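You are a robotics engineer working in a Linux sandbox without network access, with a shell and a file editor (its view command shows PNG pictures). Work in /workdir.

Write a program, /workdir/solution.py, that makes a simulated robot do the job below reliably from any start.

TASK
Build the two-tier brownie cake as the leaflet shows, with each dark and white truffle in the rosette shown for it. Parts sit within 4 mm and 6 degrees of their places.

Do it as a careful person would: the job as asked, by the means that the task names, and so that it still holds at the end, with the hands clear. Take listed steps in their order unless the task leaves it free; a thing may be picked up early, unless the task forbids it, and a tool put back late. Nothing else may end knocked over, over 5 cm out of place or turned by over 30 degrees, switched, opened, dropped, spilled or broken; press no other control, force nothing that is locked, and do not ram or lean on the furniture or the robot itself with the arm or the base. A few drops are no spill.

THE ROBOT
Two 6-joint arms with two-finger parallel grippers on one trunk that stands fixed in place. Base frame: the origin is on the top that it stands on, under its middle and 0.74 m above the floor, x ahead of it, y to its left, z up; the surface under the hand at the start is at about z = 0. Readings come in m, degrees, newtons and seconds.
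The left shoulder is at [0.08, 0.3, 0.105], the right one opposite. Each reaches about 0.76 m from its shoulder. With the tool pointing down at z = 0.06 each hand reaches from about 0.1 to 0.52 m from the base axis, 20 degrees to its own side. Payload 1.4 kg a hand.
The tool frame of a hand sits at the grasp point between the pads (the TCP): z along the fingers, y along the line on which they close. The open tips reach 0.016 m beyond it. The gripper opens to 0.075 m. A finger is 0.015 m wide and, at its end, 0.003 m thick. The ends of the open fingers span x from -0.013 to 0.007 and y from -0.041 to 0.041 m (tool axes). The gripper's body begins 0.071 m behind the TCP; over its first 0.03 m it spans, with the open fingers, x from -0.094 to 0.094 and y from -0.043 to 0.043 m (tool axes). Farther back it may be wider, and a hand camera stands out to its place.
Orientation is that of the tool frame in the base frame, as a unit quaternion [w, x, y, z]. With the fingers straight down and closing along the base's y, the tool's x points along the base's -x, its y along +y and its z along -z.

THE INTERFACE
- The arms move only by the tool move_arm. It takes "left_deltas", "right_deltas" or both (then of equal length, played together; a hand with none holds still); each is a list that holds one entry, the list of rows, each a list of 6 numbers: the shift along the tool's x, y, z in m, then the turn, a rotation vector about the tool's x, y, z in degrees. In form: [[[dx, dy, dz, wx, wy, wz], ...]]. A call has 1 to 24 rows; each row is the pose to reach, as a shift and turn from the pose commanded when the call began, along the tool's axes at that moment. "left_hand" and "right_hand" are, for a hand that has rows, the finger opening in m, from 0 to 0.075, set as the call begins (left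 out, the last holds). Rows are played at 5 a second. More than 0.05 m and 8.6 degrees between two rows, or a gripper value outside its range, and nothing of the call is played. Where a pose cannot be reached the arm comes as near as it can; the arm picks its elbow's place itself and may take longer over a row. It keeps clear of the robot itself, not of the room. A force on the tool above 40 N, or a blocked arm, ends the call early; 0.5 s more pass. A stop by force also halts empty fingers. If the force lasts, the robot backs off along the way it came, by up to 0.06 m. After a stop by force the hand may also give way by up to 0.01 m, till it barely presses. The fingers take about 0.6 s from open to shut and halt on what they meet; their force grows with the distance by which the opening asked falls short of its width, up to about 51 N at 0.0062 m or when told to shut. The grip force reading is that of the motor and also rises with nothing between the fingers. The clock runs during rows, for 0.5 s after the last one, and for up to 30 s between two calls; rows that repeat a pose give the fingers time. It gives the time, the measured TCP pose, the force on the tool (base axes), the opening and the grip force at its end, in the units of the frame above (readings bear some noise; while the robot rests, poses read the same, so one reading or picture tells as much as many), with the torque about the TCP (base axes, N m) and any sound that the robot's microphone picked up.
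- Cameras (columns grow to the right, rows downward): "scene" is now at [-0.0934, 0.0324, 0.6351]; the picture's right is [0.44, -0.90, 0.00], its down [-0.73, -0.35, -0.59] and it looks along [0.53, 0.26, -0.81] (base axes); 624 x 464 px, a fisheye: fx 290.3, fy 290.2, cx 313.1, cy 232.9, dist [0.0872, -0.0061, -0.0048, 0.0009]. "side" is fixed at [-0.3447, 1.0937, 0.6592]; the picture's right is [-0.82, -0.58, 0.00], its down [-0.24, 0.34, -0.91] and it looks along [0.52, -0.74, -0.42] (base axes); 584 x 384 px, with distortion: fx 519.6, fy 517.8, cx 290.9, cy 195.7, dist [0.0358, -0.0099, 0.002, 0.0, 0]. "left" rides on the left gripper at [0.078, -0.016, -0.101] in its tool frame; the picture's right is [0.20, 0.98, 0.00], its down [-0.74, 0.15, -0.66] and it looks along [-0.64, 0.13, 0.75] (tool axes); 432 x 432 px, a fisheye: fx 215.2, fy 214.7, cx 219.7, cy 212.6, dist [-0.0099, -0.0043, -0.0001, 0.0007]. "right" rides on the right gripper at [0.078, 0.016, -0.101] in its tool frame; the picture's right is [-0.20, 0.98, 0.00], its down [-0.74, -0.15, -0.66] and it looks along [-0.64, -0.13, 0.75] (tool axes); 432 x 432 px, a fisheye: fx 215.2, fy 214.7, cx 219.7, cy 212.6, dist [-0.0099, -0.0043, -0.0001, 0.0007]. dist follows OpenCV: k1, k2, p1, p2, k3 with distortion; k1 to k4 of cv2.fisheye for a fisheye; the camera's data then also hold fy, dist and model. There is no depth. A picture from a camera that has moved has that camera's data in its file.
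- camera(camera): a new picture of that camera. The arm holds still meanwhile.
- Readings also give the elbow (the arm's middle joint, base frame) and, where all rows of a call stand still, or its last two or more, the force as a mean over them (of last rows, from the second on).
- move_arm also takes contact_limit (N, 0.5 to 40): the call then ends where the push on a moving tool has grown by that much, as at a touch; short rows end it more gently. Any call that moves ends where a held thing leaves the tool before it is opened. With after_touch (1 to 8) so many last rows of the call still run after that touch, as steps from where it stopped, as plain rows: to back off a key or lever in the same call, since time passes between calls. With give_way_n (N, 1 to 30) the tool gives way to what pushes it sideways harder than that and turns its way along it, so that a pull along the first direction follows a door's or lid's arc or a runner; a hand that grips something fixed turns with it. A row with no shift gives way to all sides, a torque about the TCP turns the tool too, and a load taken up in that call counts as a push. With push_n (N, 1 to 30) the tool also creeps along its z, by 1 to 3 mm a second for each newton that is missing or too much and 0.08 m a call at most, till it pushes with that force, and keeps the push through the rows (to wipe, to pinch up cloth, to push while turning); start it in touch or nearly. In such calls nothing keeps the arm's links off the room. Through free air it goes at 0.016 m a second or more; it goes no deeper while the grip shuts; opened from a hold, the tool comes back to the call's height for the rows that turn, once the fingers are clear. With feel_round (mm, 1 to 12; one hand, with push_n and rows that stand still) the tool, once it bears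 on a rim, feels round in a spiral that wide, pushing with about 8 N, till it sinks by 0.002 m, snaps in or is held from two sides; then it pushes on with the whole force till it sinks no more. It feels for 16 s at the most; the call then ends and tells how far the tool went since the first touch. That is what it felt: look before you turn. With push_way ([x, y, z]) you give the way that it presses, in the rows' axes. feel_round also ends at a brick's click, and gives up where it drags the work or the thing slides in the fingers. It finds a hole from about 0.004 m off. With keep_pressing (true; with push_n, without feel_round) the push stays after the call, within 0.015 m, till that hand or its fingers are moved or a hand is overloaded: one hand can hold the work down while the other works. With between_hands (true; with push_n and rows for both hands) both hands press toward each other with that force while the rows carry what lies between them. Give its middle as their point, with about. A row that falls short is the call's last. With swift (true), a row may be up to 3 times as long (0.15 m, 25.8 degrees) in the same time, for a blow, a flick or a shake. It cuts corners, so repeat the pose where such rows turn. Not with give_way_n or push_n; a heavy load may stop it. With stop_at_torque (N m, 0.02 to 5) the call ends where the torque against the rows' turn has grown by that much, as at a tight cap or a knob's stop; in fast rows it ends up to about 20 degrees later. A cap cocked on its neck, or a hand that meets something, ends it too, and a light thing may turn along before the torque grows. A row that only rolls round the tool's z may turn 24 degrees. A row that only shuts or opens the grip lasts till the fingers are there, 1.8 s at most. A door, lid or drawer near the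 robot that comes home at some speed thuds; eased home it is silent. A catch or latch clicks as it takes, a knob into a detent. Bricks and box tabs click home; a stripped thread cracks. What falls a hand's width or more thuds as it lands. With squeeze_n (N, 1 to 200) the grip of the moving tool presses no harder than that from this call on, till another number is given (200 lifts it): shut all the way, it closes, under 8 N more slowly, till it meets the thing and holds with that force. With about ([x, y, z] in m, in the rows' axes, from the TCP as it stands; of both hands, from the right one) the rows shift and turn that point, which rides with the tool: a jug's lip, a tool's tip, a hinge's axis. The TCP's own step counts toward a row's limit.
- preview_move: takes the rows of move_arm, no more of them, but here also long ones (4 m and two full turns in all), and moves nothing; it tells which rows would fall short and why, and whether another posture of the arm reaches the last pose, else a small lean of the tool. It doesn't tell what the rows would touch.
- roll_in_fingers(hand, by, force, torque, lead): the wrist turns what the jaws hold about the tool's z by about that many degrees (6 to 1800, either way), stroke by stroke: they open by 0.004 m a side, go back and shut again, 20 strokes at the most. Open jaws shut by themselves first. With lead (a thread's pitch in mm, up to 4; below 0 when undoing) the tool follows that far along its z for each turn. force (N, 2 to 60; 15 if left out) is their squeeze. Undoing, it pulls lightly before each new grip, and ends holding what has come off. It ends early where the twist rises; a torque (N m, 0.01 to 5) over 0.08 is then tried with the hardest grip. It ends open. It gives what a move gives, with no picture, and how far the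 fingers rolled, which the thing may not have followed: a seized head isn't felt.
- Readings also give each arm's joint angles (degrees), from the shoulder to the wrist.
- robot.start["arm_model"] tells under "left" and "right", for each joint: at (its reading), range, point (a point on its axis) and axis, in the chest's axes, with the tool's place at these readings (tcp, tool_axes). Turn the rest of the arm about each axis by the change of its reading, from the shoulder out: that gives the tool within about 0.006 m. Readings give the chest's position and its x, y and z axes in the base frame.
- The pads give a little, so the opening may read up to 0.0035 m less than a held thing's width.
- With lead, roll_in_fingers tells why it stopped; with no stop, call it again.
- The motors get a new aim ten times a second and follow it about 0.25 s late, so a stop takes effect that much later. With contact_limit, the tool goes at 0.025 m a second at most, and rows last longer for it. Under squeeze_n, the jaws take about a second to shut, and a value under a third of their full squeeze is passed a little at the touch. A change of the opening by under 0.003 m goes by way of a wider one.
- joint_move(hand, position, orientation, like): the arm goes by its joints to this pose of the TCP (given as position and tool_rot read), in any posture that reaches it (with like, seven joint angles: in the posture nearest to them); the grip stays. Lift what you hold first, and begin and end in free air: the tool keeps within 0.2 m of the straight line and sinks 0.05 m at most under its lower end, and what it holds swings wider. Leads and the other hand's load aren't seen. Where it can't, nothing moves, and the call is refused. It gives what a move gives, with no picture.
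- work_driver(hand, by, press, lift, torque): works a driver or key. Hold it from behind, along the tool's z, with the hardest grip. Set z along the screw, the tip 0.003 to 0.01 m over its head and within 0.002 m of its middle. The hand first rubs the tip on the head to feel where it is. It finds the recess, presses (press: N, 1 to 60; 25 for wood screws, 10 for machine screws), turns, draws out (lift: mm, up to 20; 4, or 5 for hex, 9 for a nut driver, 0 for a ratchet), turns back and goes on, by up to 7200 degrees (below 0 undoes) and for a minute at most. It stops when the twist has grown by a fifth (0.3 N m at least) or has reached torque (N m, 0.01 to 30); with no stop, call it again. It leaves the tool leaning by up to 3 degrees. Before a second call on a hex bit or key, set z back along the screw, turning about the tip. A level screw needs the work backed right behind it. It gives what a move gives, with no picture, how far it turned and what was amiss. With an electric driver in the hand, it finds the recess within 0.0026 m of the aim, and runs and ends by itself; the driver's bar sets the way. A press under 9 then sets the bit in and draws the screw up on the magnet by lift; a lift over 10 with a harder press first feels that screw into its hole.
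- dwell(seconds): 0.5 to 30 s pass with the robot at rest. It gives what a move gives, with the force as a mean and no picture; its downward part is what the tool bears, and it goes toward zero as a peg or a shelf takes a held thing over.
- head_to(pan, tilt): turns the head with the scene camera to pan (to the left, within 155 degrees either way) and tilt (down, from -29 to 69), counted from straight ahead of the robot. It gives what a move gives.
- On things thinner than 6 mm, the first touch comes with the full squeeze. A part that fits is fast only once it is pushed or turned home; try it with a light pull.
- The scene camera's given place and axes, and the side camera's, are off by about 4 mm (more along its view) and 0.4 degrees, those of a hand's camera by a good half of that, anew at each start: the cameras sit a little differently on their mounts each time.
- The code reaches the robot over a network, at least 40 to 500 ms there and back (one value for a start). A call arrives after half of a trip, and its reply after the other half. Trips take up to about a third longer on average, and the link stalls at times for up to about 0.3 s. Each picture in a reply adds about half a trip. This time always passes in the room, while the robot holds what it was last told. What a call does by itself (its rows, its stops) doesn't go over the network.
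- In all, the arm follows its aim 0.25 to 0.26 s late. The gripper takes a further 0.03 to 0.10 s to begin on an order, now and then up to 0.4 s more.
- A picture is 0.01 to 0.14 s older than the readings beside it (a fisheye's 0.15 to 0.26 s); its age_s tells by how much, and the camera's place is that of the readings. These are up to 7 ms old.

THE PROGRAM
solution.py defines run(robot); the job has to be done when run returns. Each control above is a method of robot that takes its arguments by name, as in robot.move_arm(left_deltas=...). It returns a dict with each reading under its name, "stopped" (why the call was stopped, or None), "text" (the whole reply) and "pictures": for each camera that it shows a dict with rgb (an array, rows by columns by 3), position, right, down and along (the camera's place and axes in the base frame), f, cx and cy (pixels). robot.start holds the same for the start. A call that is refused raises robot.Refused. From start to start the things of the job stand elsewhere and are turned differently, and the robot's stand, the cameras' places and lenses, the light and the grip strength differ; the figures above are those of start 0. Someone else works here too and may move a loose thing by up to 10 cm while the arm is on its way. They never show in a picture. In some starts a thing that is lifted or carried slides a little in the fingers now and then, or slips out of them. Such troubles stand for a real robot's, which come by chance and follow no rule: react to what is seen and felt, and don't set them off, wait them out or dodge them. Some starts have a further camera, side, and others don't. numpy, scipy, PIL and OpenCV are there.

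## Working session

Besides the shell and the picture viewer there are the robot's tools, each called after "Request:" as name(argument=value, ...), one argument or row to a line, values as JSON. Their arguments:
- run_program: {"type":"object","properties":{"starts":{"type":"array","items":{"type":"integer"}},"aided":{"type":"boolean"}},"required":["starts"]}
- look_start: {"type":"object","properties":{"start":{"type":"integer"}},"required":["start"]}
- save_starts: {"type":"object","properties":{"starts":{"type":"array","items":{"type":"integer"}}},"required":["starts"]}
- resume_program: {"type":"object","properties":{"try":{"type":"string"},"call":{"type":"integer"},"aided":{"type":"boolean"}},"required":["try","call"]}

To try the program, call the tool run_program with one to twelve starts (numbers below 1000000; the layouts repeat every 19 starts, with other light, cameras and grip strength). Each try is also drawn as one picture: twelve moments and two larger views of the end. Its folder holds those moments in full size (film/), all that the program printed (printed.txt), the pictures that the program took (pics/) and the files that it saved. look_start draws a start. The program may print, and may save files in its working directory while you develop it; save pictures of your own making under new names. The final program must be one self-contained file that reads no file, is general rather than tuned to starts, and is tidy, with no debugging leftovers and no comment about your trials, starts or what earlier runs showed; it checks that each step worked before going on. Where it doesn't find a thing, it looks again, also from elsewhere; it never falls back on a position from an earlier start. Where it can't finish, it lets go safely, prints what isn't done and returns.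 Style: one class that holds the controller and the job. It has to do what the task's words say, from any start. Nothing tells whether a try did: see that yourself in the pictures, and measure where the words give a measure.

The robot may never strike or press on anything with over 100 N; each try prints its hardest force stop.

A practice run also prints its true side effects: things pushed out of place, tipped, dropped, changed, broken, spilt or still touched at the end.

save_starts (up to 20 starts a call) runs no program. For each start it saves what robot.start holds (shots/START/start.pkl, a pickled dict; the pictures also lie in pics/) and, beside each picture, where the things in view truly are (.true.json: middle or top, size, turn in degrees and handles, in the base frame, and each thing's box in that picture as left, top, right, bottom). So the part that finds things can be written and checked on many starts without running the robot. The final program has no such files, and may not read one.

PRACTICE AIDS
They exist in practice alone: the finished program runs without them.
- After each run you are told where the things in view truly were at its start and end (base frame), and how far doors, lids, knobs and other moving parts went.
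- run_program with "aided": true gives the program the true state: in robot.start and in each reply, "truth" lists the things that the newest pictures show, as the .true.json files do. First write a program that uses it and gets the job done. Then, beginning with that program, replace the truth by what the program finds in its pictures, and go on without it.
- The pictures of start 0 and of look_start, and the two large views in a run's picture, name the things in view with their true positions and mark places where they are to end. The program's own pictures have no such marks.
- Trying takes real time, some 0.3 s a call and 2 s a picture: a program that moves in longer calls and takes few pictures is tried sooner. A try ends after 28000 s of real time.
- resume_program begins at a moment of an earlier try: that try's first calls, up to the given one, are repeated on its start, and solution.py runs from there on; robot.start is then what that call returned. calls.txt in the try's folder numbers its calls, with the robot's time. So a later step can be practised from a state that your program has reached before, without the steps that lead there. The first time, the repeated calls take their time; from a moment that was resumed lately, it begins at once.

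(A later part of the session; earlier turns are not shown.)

View /workdir/v/m.png

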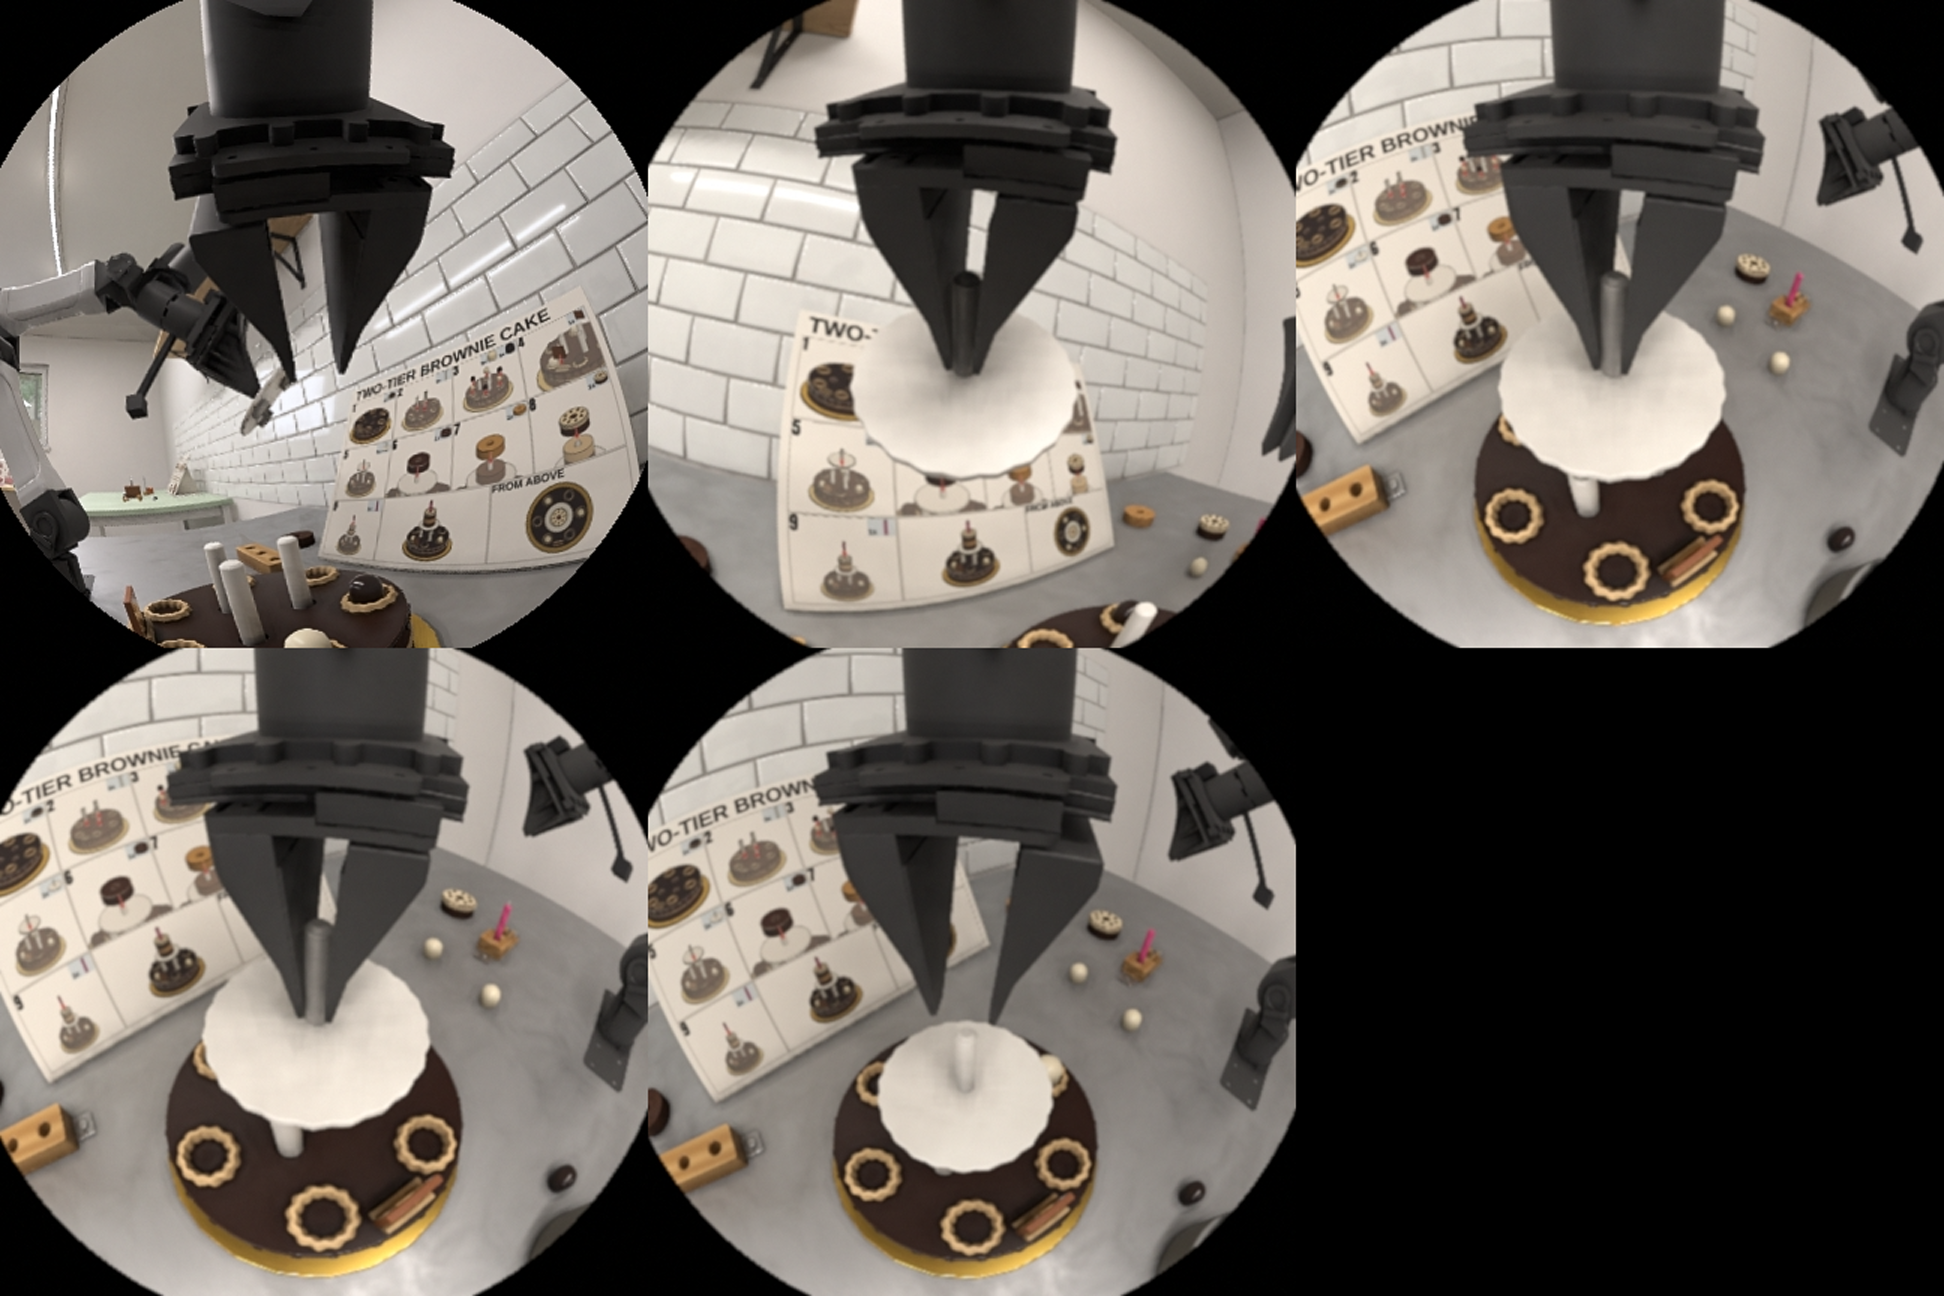

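```bash
cd /workdir; ls; wc -l src/*.py *.py | tail -50; cat src/a_geom.py
```

```text
F.pkl
O.pkl
an1.py
an2.py
an3.py
an4.py
base.py
cam.py
dev_base.py
dev_fix.py
dev_truth.py
dv.py
e1.py
e2.py
e3.py
f1.py
f2.py
f3.py
fake.py
kin.py
kin_body.py
mk.sh
pics
runs
shots
solution.py
src
start0
t1.py
t2.py
t3.py
t4.py
t5.py
t6.py
t7.py
tl.py
v
vis0.py
x1.py
x2.py
   258 src/a_geom.py
    70 src/b_kinds.py
   197 src/c_vision.py
    26 src/d_grip.py
   191 src/e_motion.py
   127 src/f_look.py
   150 src/g_handle.py
    41 an1.py
    21 an2.py
    40 an3.py
    48 an4.py
    41 base.py
    19 cam.py
    43 dev_base.py
    12 dev_fix.py
    15 dev_truth.py
    43 dv.py
    19 e1.py
    26 e2.py
    22 e3.py
     9 f1.py
    18 f2.py
    15 f3.py
    29 fake.py
    25 kin.py
    24 kin_body.py
  1113 solution.py
     7 t1.py
     8 t2.py
    10 t3.py
    34 t4.py
    12 t5.py
    12 t6.py
     4 t7.py
    22 tl.py
    68 vis0.py
    18 x1.py
    24 x2.py
  2861 total
"""Builds the two-tier brownie cake with two soft arms, from pictures alone.

Lengths are in metres, joint angles, yaws and pitches in degrees, rotation vectors in radians.
A pose is a 4 x 4 matrix in the base frame; most helpers also take stacks of them.
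"""
from itertools import product
from types import SimpleNamespace as Record

import cv2
import numpy as np
from scipy.spatial import ConvexHull
from scipy.spatial.transform import Rotation

MM = 1e-3
DEG = np.pi / 180
UP = np.array([0.0, 0.0, 1.0])


# ------------------------------------------------------------------ poses

def unit(v):
    return v / np.maximum(np.linalg.norm(v, axis=-1, keepdims=True), 1e-12)


def pose(place=(0, 0, 0), turn=(0, 0, 0)):
    """The pose with this origin and this rotation vector."""
    place, turn = np.broadcast_arrays(np.asarray(place, float), np.asarray(turn, float))
    T = np.zeros(place.shape[:-1] + (4, 4))
    T[..., :3, :3] = Rotation.from_rotvec(turn.reshape(-1, 3).copy()).as_matrix().reshape(T[..., :3, :3].shape)
    T[..., :3, 3] = place
    T[..., 3, 3] = 1
    return T


def upright(place, yaw=0.0):
    return pose(place, np.multiply.outer(yaw, UP) * DEG)


def pointing(place, yaw, pitch):
    """A tool that closes level, tipped by pitch from straight down toward the heading yaw."""
    return upright(place, yaw) @ pose(turn=np.multiply.outer(180 - np.asarray(pitch), [0, DEG, 0]))


def lifted(T, height):
    return pose(np.multiply.outer(height, UP)) @ T


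def inverse(T):
    return np.linalg.inv(T)


def carry(T, points):
    return points @ np.swapaxes(T[..., :3, :3], -1, -2) + T[..., None, :3, 3]


def gap(A, B):
    """The shift and the rotation vector that lead from pose B to pose A, in the outer axes."""
    R = A[..., :3, :3] @ np.swapaxes(B[..., :3, :3], -1, -2)
    turn = Rotation.from_matrix(R.reshape(-1, 3, 3)).as_rotvec().reshape(R.shape[:-1])
    return np.concatenate([A[..., :3, 3] - B[..., :3, 3], turn], -1)


def heading(v):
    return np.arctan2(v[..., 1], v[..., 0]) / DEG


def wrapped(angle):
    return (angle + 180) % 360 - 180


def tilt(T):
    return np.arccos(np.clip(T[2, 2], -1, 1)) / DEG


def spread(shift_mm, turn_deg):
    """Standard deviations of a pose."""
    return np.r_[np.broadcast_to(shift_mm, 3) * MM, np.broadcast_to(turn_deg, 3) * DEG]


def around(count, first=0.0):
    """Level unit vectors, evenly round a circle."""
    angle = (first + np.arange(count) * 360 / count) * DEG
    return np.c_[np.cos(angle), np.sin(angle), np.zeros(count)]


# ------------------------------------------------------------------ shapes (given in mm)

def lathe(*profile, sides=48):
    return np.vstack([around(sides) * r + UP * z for r, z in profile]) * MM


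def block(xs, ys, zs):
    return np.array(list(product(xs, ys, zs)), float) * MM


def solid(corners):
    """A convex body: its bounding planes and a ball round it."""
    planes = np.unique(ConvexHull(corners).equations.round(6), axis=0)
    middle = (corners.min(0) + corners.max(0)) / 2
    return Record(planes=planes, middle=middle, radius=np.linalg.norm(corners - middle, axis=1).max())


def post(radius, foot, top):
    return solid(lathe((radius * 1.01, foot), (radius * 1.01, top), sides=16))


def placed(body, T):
    return Record(planes=body.planes @ inverse(T), middle=T[:3, :3] @ body.middle + T[:3, 3], radius=body.radius)


def beads(radius, *corners):
    """Balls (x, y, z, radius) in a row along a chain of points."""
    rows = [np.linspace(a, b, int(np.ceil(np.linalg.norm(np.subtract(b, a)) / max(radius, 7))) + 1)
            for a, b in zip(corners, corners[1:] or corners)]
    points = np.unique(np.vstack(rows).round(3), axis=0)
    return np.c_[points, np.full(len(points), radius)] * MM


def hoop(radius, z, thickness):
    """Balls along the inside of a round edge."""
    count = int(2 * np.pi * radius / max(1.4 * thickness, 9))
    return np.c_[around(count) * (radius - thickness) + UP * z, np.full(count, thickness)] * MM


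def clearance(balls, bodies, most=0.05):
    """For each set of balls, the least room to any of the bodies."""
    room = np.full(balls.shape[:-1], most)
    for body in bodies:
        near = np.linalg.norm(balls[..., :3] - body.middle, axis=-1) - balls[..., 3] < body.radius + most
        close = balls[near]
        distance = (close[:, :3] @ body.planes[:, :3].T + body.planes[:, 3]).max(1) - close[:, 3]
        room[near] = np.minimum(room[near], distance)
    return room.min(-1)


def hidden(eye, points, bodies, margin):
    """Which points have one of the bodies between them and the eye."""
    behind = np.zeros(len(points), bool)
    for body in bodies:
        outside = body.planes[:, :3] @ eye + body.planes[:, 3] - margin
        rate = (points - eye) @ body.planes[:, :3].T + 1e-12
        crossing = -outside / rate
        enter = np.where(rate < 0, crossing, 0).max(1).clip(0)
        leave = np.where(rate > 0, crossing, 1).min(1).clip(None, 1)
        behind |= enter < leave
    return behind


# ------------------------------------------------------------------ the arms

JOINTS = [0, 1, 3, 4, 5, 6]
FRICTION = np.array([0.35, 0.95, 0.85, 0.6, 0.68, 0.62])        # how far a joint trails its aim
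PLAY = np.array([0.178, 0.054, 0.009, 0.054, 0.112, 0.111])     # how far a link trails its motor
FLEX = np.array([0, 0.067, 0.106, 0.515, 0.737, 0])             # degrees per N m
# What is learnt about an arm: joint offsets, shift and tilt of its base, shift and turn of its camera.
ARM_DOUBT = np.r_[0.6, 0.8, 0.5, 3.5, 1.8, 3.5, spread([15, 15, 0.8], [0.6, 0.6, 0.01]), spread(2.2, 0.22)]
OPEN = 0.075
# A finger from its tip back: tool z, x of its far side, thickness. Its near side is at x = 7.5.
FINGER = ((16, -8, 3), (-12, -30, 7), (-46, -50, 25), (-71, -65, 25))
FINGER_BODIES = [solid(np.vstack([block((far, 7.5), (0, side * thick), (z,)) for z, far, thick in pair]))
                 for side in (-1, 1) for pair in (FINGER[:2], FINGER[1:])]
FINGER_BALLS = np.vstack([beads(r, (7.5 - r, r, z), (far + r, r, z)) for z, far, r in (
    (14.5, -8, 1.5), (9, -13, 2), (2, -19, 2.5), (-6, -25, 3), (-14, -31, 4), (-23, -37, 6.5),
    (-34, -43, 9.5), (-47, -51, 12.5), (-62, -60, 12.5))])
PALM_BODY = solid(block((-94, 14), (-62, 62), (-190, -58)))
PALM_BALLS = np.vstack([beads(15, (-80, y, -86), (0, y, -86)) for y in (-33, 0, 33)]
                       + [beads(17, (20, y, -92), (78, y, -92)) for y in (-18, 18)]
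                       + [beads(20, (75, 0, -112), (-10, 0, -170)), beads(36, (-44, 0, -115), (-44, 0, -190))])


def make_arm(name, start):
    model, chest = start["arm_model"][name], np.array(start["chest position"])
    axes = unit(np.array(model["axis"], float)[JOINTS])
    points = np.array(model["point"])[JOINTS] + chest
    screws = np.zeros((6, 4, 4))
    screws[:, :3, :3] = np.cross(np.eye(3), axes[:, None])
    screws[:, :3, 3] = np.cross(points, axes)
    home = pose(np.array(model["tcp"]) + chest, Rotation.from_matrix(np.transpose(model["tool_axes"])).as_rotvec())
    return Record(name=name, side=np.sign(points[0, 1]), axes=axes, points=points, screws=screws, home=home,
                  at=np.array(model["at"])[JOINTS], limits=np.array(model["range"])[JOINTS],
                  errors=np.zeros(len(ARM_DOUBT)), slack=np.zeros(6), held=None, grip=None, opening=OPEN)


def linkage(arm, q):
    """The tool's pose as the motors would read it, with each joint's axis and a point on it."""
    T, axes, points = np.eye(4), [], []
    for j, screw in enumerate(arm.screws):
        angle = (q[..., j, None, None] - arm.at[j]) * DEG
        T = T @ (np.eye(4) + np.sin(angle) * screw + (1 - np.cos(angle)) * (screw @ screw))
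        axes.append(T[..., :3, :3] @ arm.axes[j])
        points.append(T[..., :3, :3] @ arm.points[j] + T[..., :3, 3])
    return T @ arm.home, np.stack(axes, -2), np.stack(points, -2)


def read_tool(arm, q):
    return linkage(arm, q)[0]


def true_tool(arm, q, errors=None):
    """The tool's pose with the arm's learnt errors and its sag under its own weight."""
    errors = arm.errors if errors is None else errors
    T, axes, points = linkage(arm, q + errors[..., :6])
    weights = ((1.3, 1, (points[..., 1, :] + points[..., 2, :]) / 2),
               (1.0, 2, (points[..., 2, :] + points[..., 3, :]) / 2),
               (0.6, 3, points[..., 4, :]), (0.9, 5, T[..., :3, 3] - 0.11 * T[..., :3, 2]))
    torque = sum((np.cross(place[..., None, :] - points, -9.81 * mass * UP) * axes).sum(-1) * (np.arange(6) <= last)
                 for mass, last, place in weights)
    base = pose(arm.points[0] + errors[..., 6:9], errors[..., 9:12]) @ pose(-arm.points[0])
    return base @ read_tool(arm, q + errors[..., :6] + FLEX * torque)


def solve(arm, goal, q=None, model=true_tool, rounds=12):
    """Joint angles that bring the tool to the goal, and whether they do so well within the joints' ranges."""
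    if q is None:
        q = np.tile([0.0, 10, 90, 50, 90, 0], goal.shape[:-2] + (1,))
        bearing = heading(goal[..., :3, 3] - 0.1 * goal[..., :3, 2] - arm.points[0])
        q[..., 0] = -bearing * arm.side
        q[..., 5] = wrapped(heading(goal[..., :3, 1]) - 90 - bearing).clip(-100, 100) * arm.side
    q = q + np.zeros(goal.shape[:-2] + (6,))
    scale = np.array([1, 1, 1, 0.2, 0.2, 0.2])
    for _ in range(rounds):
        T, axes, points = linkage(arm, q)
        miss = gap(goal, model(arm, q)) * scale
        if np.abs(miss).max() < 1e-5:
            break
        effect = np.concatenate([np.cross(axes, T[..., None, :3, 3] - points), axes], -1) * scale
        normal = effect @ np.swapaxes(effect, -1, -2) + 1e-5 * np.eye(6)
        step = np.linalg.solve(normal, effect @ miss[..., None])[..., 0] / DEG
        q = q + step / np.maximum(1, np.abs(step).max(-1, keepdims=True) / 30)
    return q, (np.abs(miss).max(-1) < 3e-4) & (leeway(arm, q) > 0)


def leeway(arm, q):
    """Degrees left to the nearest limit; a bent elbow keeps the arm stiff and off its own base."""
    low = np.maximum(arm.limits[:, 0] + 2, [-125, -60, 14, -80, 25, -180])
    high = np.minimum(arm.limits[:, 1] - 2, [125, 100, 146, 180, 155, 180])
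    return np.minimum(q - low, high - q).min(-1)


def arm_balls(arm, q, opening, load=None):
    """Balls that fill the arm, its hand and a load (balls in the tool frame) in each posture."""
    T = true_tool(arm, q)
    points = linkage(arm, q)[2]
    mix = np.vstack([np.linspace(np.eye(6)[a], np.eye(6)[a + 1], n, endpoint=False)
                     for a, n in ((1, 7), (2, 7), (3, 2), (4, 1))])
    links = np.concatenate([mix @ points, np.full(q.shape[:-1] + (len(mix), 1), 0.045)], -1)
    finger = FINGER_BALLS + [0, opening / 2, 0, 0]
    hand = np.vstack([PALM_BALLS, finger, finger * [1, -1, 1, 1]] + ([] if load is None else [load]))
    radii = np.broadcast_to(hand[:, 3:], q.shape[:-1] + (len(hand), 1))
    return np.concatenate([links, np.concatenate([carry(T, hand[:, :3]), radii], -1)], -2)


def hand_bodies(T, opening):
    shifts = [pose([0, side * opening / 2, 0]) for side in (-1, -1, 1, 1)]
    return [placed(body, T @ shift) for body, shift in zip(FINGER_BODIES, shifts)] + [placed(PALM_BODY, T)]


PARKED = np.array([-12.0, -42, 128, 45, 90, 0])
```

```bash
cd /workdir; cat src/b_kinds.py src/c_vision.py src/d_grip.py
```

```text
# ------------------------------------------------------------------ the things
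# A thing's frame is at the middle of its foot. The cake's -y side has the plaque's slot.

CAKE_TOP = 53.5 * MM
ROSETTES = around(6) * 75.8 * MM
HOLES = around(3, 90) * 32.9 * MM
SLOT = np.array([0, -86.4 * MM, 0])


def kind(name, outlines, bodies, balls, height, width=0.0, tips=0.0, squeeze=10):
    """outlines: convex point sets, each with the sign of the step in brightness across its rim (0: any).

    width is the part between the fingers, tips how high over the foot they end, squeeze their force.
    """
    return Record(name=name, outlines=outlines, bodies=bodies, balls=balls, height=height * MM,
                  width=width * MM, tips=tips * MM, squeeze=squeeze)


def rod(name, radius, length, bevel, **grip):
    shape = lathe((radius - bevel, 0), (radius, bevel), (radius, length - bevel), (radius - bevel, length))
    return kind(name, [(shape, 0)], [post(radius, 0, length)], beads(radius, (0, 0, radius), (0, 0, length - radius)),
                length, 2 * radius, **grip)


def truffle(name):
    shape = lathe((11.3, 0), (11.9, 8), (11.9, 12), (11.4, 15.6), (10.1, 18.3), (8, 20.3), (5, 21.7), (0, 22.4))
    return kind(name, [(shape, 0)], [post(12, 0, 22)], beads(12, (0, 0, 11)), 22, 24, tips=8.5, squeeze=8)


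def layer(name, height, hole, icing=None):
    top = (lathe((icing, height + 0.7)), -1) if icing else (lathe((29.7, height)), 0)
    outlines = [(lathe((29.7, 0), (29.7, height)), 0), top, (lathe((hole, height)), 1)]
    return kind(name, outlines, [post(29.7, 0, height)], hoop(29.7, height / 2, height / 2), height, 59, tips=5)


CAKE = kind("cake", [], [post(118, 0, 4), post(100, 0, 53.5)]
            + [placed(post(19, 50, 61), pose(place)) for place in ROSETTES]
            + [solid(block((-18, 18), (-95, -78), (50, 61)))], None, 61)
PILLAR = rod("pillar", 7.5, 95, 1, tips=56, squeeze=15)
CANDLE = rod("candle", 5, 70, 0.3, tips=38)
DARK = truffle("dark truffle")
WHITE = truffle("white truffle")
PLAQUE = kind("plaque", [(block((-17, 17), (-2.5, 2.5), (0, 36)), 0)], [solid(block((-17, 17), (-2.5, 2.5), (0, 36)))],
              np.vstack([beads(2.5, (-14.5, 0, z), (14.5, 0, z)) for z in (2.5, 18, 33.5)]), 36, 5, tips=16)
PLATE = kind("tier plate", [(lathe((49.3, 8), (49.3, 12)), 0), (lathe((4, 12), (4, 62)), 0)],
             [post(50, 0, 12), post(4, 12, 62)], np.vstack([hoop(50, 6, 6), hoop(30, 6, 6)]), 62, 8, tips=20, squeeze=20)
BROWNIE = layer("brownie layer", 20, 6)
COFFEE = layer("coffee sponge layer", 20, 6)
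ICED = layer("iced top layer", 23, 6.8, icing=28.7)

KIT = [CAKE] + [PILLAR] * 3 + [WHITE, DARK] * 3 + [PLAQUE, PLATE, BROWNIE, COFFEE, ICED, CANDLE]
LOST = np.array([0.05, 0.05, 0.5])     # doubt about x, y and yaw of a thing that may have been moved


def site(sort, on, place, entry):
    """Where a part belongs in the frame of the thing it goes on, and how far above that it first meets it."""
    return Record(kind=sort, on=on, T=pose(place), entry=entry * MM)


PILLAR_DEPTH = 25
# The leaflet's steps in their order. White and dark truffles take turns; the plaque is between a white and a dark one.
LEAFLET = ([site(PILLAR, CAKE, hole + (CAKE_TOP - PILLAR_DEPTH * MM) * UP, PILLAR_DEPTH) for hole in HOLES]
           + [site(sort, CAKE, place + CAKE_TOP * UP, 7.5) for sort, place in zip([WHITE, DARK] * 3, ROSETTES)]
           + [site(PLAQUE, CAKE, SLOT + CAKE_TOP * UP, 9),
              site(PLATE, CAKE, (CAKE_TOP + (87 - PILLAR_DEPTH) * MM) * UP, 8),
              site(BROWNIE, PLATE, 12 * MM * UP, 50),
              site(COFFEE, PLATE, 32 * MM * UP, 30),
              site(ICED, PLATE, 52 * MM * UP, 10),
              site(CANDLE, ICED, 11 * MM * UP, 13)])

# ------------------------------------------------------------------ pictures

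def camera_pose(picture):
    axes = np.transpose([picture["right"], picture["down"], picture["along"]])
    return pose(picture["position"], Rotation.from_matrix(axes).as_rotvec())


def make_view(picture, T):
    """A picture with its camera's pose and lens, and the pixels that show nothing of use."""
    rgb = np.asarray(picture["rgb"])
    rows, columns = np.indices(rgb.shape[:2])
    rim = (rgb.max(2) < 6) & (np.hypot(columns - picture["cx"], rows - picture["cy"]) > 0.9 * picture["f"])
    blind = cv2.dilate(rim.astype(np.uint8), np.ones((13, 13)))
    blind[:5] = blind[-5:] = blind[:, :5] = blind[:, -5:] = 1
    return Record(rgb=rgb, tone=cv2.GaussianBlur(rgb.astype(np.float32), (0, 0), 0.7), blind=blind, T=T,
                  focus=np.array([picture["f"], picture["fy"]]), centre=np.array([picture["cx"], picture["cy"]]),
                  bend=np.r_[picture["dist"][3::-1], 1], bodies=[])


def project(view, points):
    seen = (points - view.T[:3, 3]) @ view.T[:3, :3]
    off = np.hypot(seen[..., 0], seen[..., 1]) + 1e-12
    angle = np.arctan2(off, seen[..., 2])
    return view.centre + view.focus * seen[..., :2] * (angle * np.polyval(view.bend, angle ** 2) / off)[..., None]


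def sight(view, pixels):
    """The directions in which these pixels look."""
    flat = (pixels - view.centre) / view.focus
    angle = off = np.linalg.norm(flat, axis=-1, keepdims=True) + 1e-12
    for _ in range(8):
        angle = off / np.polyval(view.bend, angle ** 2)
    return np.concatenate([flat * np.sin(angle) / off, np.cos(angle)], -1) @ view.T[:3, :3].T


def sample(image, pixels, outside=0):
    pixels = pixels.astype(np.float32)
    grid = pixels.reshape(-1, pixels.shape[-2], 2)
    how = cv2.INTER_NEAREST if image.dtype == np.uint8 and image.ndim == 2 else cv2.INTER_CUBIC
    values = cv2.remap(image, grid[..., 0], grid[..., 1], how, borderValue=outside)
    return values.reshape(pixels.shape[:-1] + image.shape[2:])


def visible(view, points, bodies, margin=1.5 * MM):
    return (sample(view.blind, project(view, points), 1) == 0) & ~hidden(view.T[:3, 3], points, view.bodies + bodies, margin)


# ------------------------------------------------------------------ outlines and their match with a picture

SWELL = 0.4     # pixels by which blur may make an outline look larger or smaller


def convex_outline(corners, eye, step):
    """Points along the outline of a convex body as seen from the eye, step radians apart, with outward normals."""
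    ahead = unit(corners.mean(0) - eye)
    across = unit(np.cross(ahead, np.eye(3)[np.abs(ahead).argmin()]))
    rays = corners - eye
    flat = rays @ np.c_[across, np.cross(ahead, across)] / (rays @ ahead).clip(1e-3)[:, None]
    order = cv2.convexHull((flat * 1e3).astype(np.float32), returnPoints=False).ravel()
    ring = corners[np.r_[order, order[0]]]
    run = np.r_[0, np.cumsum(np.linalg.norm(np.diff(unit(ring - eye), axis=0), axis=1))]
    count = int(np.clip(run[-1] / step, 12, 140))
    at = (np.arange(count) + 0.5) * run[-1] / count
    points = np.stack([np.interp(at, run, column) for column in ring.T], 1)
    normals = unit(np.cross(np.diff(ring, axis=0)[np.searchsorted(run, at) - 1], points - eye))
    return points, normals * np.sign((normals * (points - corners.mean(0))).sum(1))[:, None]


def piping_outline(line, outward, half_width, half_height, eye):
    """One side of the outline of a level bead of oval section that runs along the line."""
    normals = unit(np.cross(np.cross(UP, outward), line - eye))
    normals *= np.sign((normals * outward).sum(1))[:, None]
    level, high = (normals * outward).sum(1) * half_width, normals[:, 2] * half_height
    size = np.hypot(level, high)[:, None] + 1e-12
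    return line + (outward * (level * half_width)[:, None] + np.outer(high * half_height, UP)) / size, normals


def cake_outline(eye):
    pieces, ways = [], around(24, 7.5)
    for place, side in product(ROSETTES, (1, -1)):
        pieces.append(piping_outline(place + 56.9 * MM * UP + ways * 15.6 * MM, side * ways, 3.8 * MM, 4.4 * MM, eye) + (-1,))
    for place in HOLES:
        pieces.append(piping_outline(place + 53 * MM * UP + around(10) * 7.5 * MM, around(10), 1e-6, 1e-6, eye) + (1,))
    for side in (-1, 1):
        line = SLOT + np.linspace([-12, side * 8.3, 58.3], [12, side * 8.3, 58.3], 6) * MM
        pieces.append(piping_outline(line, np.tile([0.0, side, 0], (6, 1)), 1e-6, 4.5 * MM, eye) + (-1,))
    points, normals = piping_outline(around(96, 2) * 99 * MM + 52 * MM * UP, around(96, 2), MM, MM, eye)
    far = normals[:, 2] > 0.05
    return pieces + [(points[far], normals[far], 1)]


def outline(view, sort, T, bodies, margin):
    """Where a thing of this kind at T shows its edges: points, pixels, normals in the picture, signs, visibility."""
    eye = carry(inverse(T), view.T[None, :3, 3])[0]
    if sort is CAKE:
        pieces = cake_outline(eye)
    else:
        pieces = [convex_outline(corners, eye, 2.2 / view.focus[0]) + (sign,) for corners, sign in sort.outlines]
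    points = carry(T, np.vstack([piece[0] for piece in pieces]))
    normals = np.vstack([piece[1] for piece in pieces]) @ T[:3, :3].T
    pixels = project(view, points)
    along = unit(project(view, points + 1e-4 * np.cross(normals, unit(points - view.T[:3, 3]))) - pixels)
    across = along[:, ::-1] * [-1, 1]
    across *= np.sign(((project(view, points + 1e-4 * normals) - pixels) * across).sum(1))[:, None]
    keep = visible(view, points, bodies, margin)
    signs = np.concatenate([np.full(len(piece[0]), piece[2]) for piece in pieces])
    return Record(points=points[keep], pixels=pixels[keep], across=across[keep], signs=signs[keep], share=keep.mean())


def steepness(change, signs):
    """How strong a change of colour is as an edge of the given sign; tints count more than shades."""
    shade = change.mean(-1)
    tint = ((change - shade[..., None]) ** 2).mean(-1)
    return np.where(signs == 0, np.sqrt(shade ** 2 + 4 * tint), signs * change[..., :2].mean(-1))


def nearest_edges(view, line, reach):
    """For each outline point, how many pixels outward its best edge lies, and how strong that is."""
    steps = np.arange(-reach - 1, reach + 1.01, 0.5)
    probe = line.pixels[:, None] + steps[:, None] * line.across[:, None]
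    along = (line.across[:, ::-1] * [-1, 1])[:, None]
    profile = sum(sample(view.tone, probe + k * along) for k in (-1, 0, 1)) / 3
    grain = 2 * np.sqrt(profile.mean((1, 2)).clip(0) + 4)
    slope = steepness(profile[:, 2:] - profile[:, :-2], line.signs[:, None]) / grain[:, None]
    left, middle, right = slope[:, :-2], slope[:, 1:-1], slope[:, 2:]
    merit = np.sqrt(middle.clip(0)) * (middle >= left) * (middle >= right) * np.exp(-0.5 * (steps[2:-2] / reach) ** 2)
    best = np.arange(len(merit)), merit.argmax(1)
    bend = np.minimum(left[best] - 2 * middle[best] + right[best], -1e-9)
    found = merit[best] > 0
    return (steps[2:-2][best[1]] + 0.25 * (left[best] - right[best]) / bend) * found, middle[best] * found


def rough_match(view, sort, T, bodies, reach, spins):
    """Slides the outline over the picture, up to reach pixels, and returns the pose where it lies best."""
    soft = cv2.GaussianBlur(np.sqrt(view.tone), (0, 0), 1.6 if sort is CAKE and reach > 15 else 0.8)
    slopes = [cv2.Sobel(soft, -1, *way) / 8 * (1 - view.blind[..., None]) for way in ((1, 0), (0, 1))]
    ticks = np.linspace(-reach, reach, 2 * int(min(reach, 18)) + 1)
    shifts = np.array(list(product(ticks, ticks)))
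    eye, best = view.T[:3, 3], (-np.inf, T)
    for spin in spins:
        trial = pose(T[:3, 3], unit(T[:3, 3] - eye) * spin * DEG) @ pose(-T[:3, 3]) @ T
        line = outline(view, sort, trial, bodies, 1.5 * MM)
        if len(line.points) < 6:
            continue
        probe = line.pixels + shifts[:, None]
        change = sum(sample(slopes[k], probe) * line.across[:, k, None] for k in (0, 1))
        merit = steepness(change, line.signs).clip(-0.25, 0.4).mean(1) * (1 - 0.15 * (shifts ** 2).sum(1) / reach ** 2)
        if merit.max() > best[0]:
            middle = line.pixels.mean(0)
            old, new = sight(view, np.array([middle, middle + shifts[merit.argmax()]]))
            swing = pose(eye, np.cross(old, new)) @ pose(-eye)
            moved = swing @ trial if sort is CAKE else pose(carry(swing, trial[None, :3, 3])[0] - trial[:3, 3]) @ trial
            best = merit.max(), moved
    return best[1]


def match(views, sort, guess, doubt, bodies=(), reach=0, spins=(0,), pivot=None, margin=1.5 * MM):
    """Fits a thing's pose to its edges in the views.

    doubt holds the standard deviations of the guess in the axes of the pivot, by default the thing's own foot.
    The result has the pose T, what the edges tell about it (info), the share of the outline that was
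    in view, and the share of that which found its edge (score).
    """
    pivot = pose(guess[:3, 3]) if pivot is None else pivot
    bodies = list(bodies)
    T = rough_match(views[-1], sort, guess, bodies, reach, spins) if reach else guess
    result = Record(T=guess, score=0.0, share=0.0)
    prior = np.diag(1 / np.r_[doubt, SWELL] ** 2)
    for width in (6, 4, 3, 2.5, 2.5) if sort is CAKE else (4, 3, 2, 2):
        rows, found, strong, share = [], [], [], 0.0
        for view in views:
            line = outline(view, sort, T, bodies, margin)
            if len(line.points) < 6:
                continue
            offsets, strength = nearest_edges(view, line, width)
            nudges = pivot @ pose(*np.split(1e-5 * np.eye(6), 2, axis=1)) @ inverse(pivot)
            effect = ((project(view, carry(nudges, line.points)) - line.pixels) * line.across).sum(-1).T / 1e-5
            rows.append(np.c_[effect, -line.signs if sort is CAKE else line.signs == 0])
            found.append(offsets)
            strong.append(((strength - 0.08) / 0.3).clip(0, 1))
            share = max(share, line.share)
        if not rows:
            return result
        rows, found, strong = np.vstack(rows), np.concatenate(found), np.concatenate(strong)
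        so_far = np.r_[gap(inverse(pivot) @ T @ inverse(guess) @ pivot, np.eye(4)), 0]
        step = np.zeros(7)
        for _ in range(6):
            weight = strong / (1 + ((found - rows @ step) / (width / 4 + 0.1)) ** 2) ** 2 / 0.6 ** 2
            info = rows.T @ (rows * weight[:, None])
            step = np.linalg.solve(info + prior, rows.T @ (weight * found) - prior @ so_far)
        T = pivot @ pose(step[:3], step[3:6]) @ inverse(pivot) @ T
        score = np.mean((np.abs(found - rows @ step) < 0.9) * strong.clip(0, 0.5) * 2)
        info = info[:6, :6] - np.outer(info[:6, 6], info[6, :6]) / (info[6, 6] + prior[6, 6])
        result = Record(T=T, info=info, score=score, share=share, swell=step[6])
    return result


# ------------------------------------------------------------------ grips

APPROACH = 0.025        # a carried thing comes to rest this far above what it goes into
LETTING_GO = 0.014      # and the fingers open this much wider than it


def gape(sort):
    return min(sort.width + 0.022, OPEN)


def hover(sort):
    """How far above its grasp the hand is clear of a thing."""
    return max(sort.height - sort.tips + 0.026, 0.045)


def centred(grip, sort):
    """The pose in the tool's frame that a thing takes as the flat fingers close on it."""
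    if sort is PLAQUE:
        turn = np.cross(grip[:3, 1], [0, np.sign(grip[1, 1]), 0])
    else:
        turn = np.cross(grip[:3, 2], unit(grip[:3, 2] * [1, 0, 1]))
    grip = pose(turn=turn) @ grip
    grip[1, 3] = 0
    return grip
```

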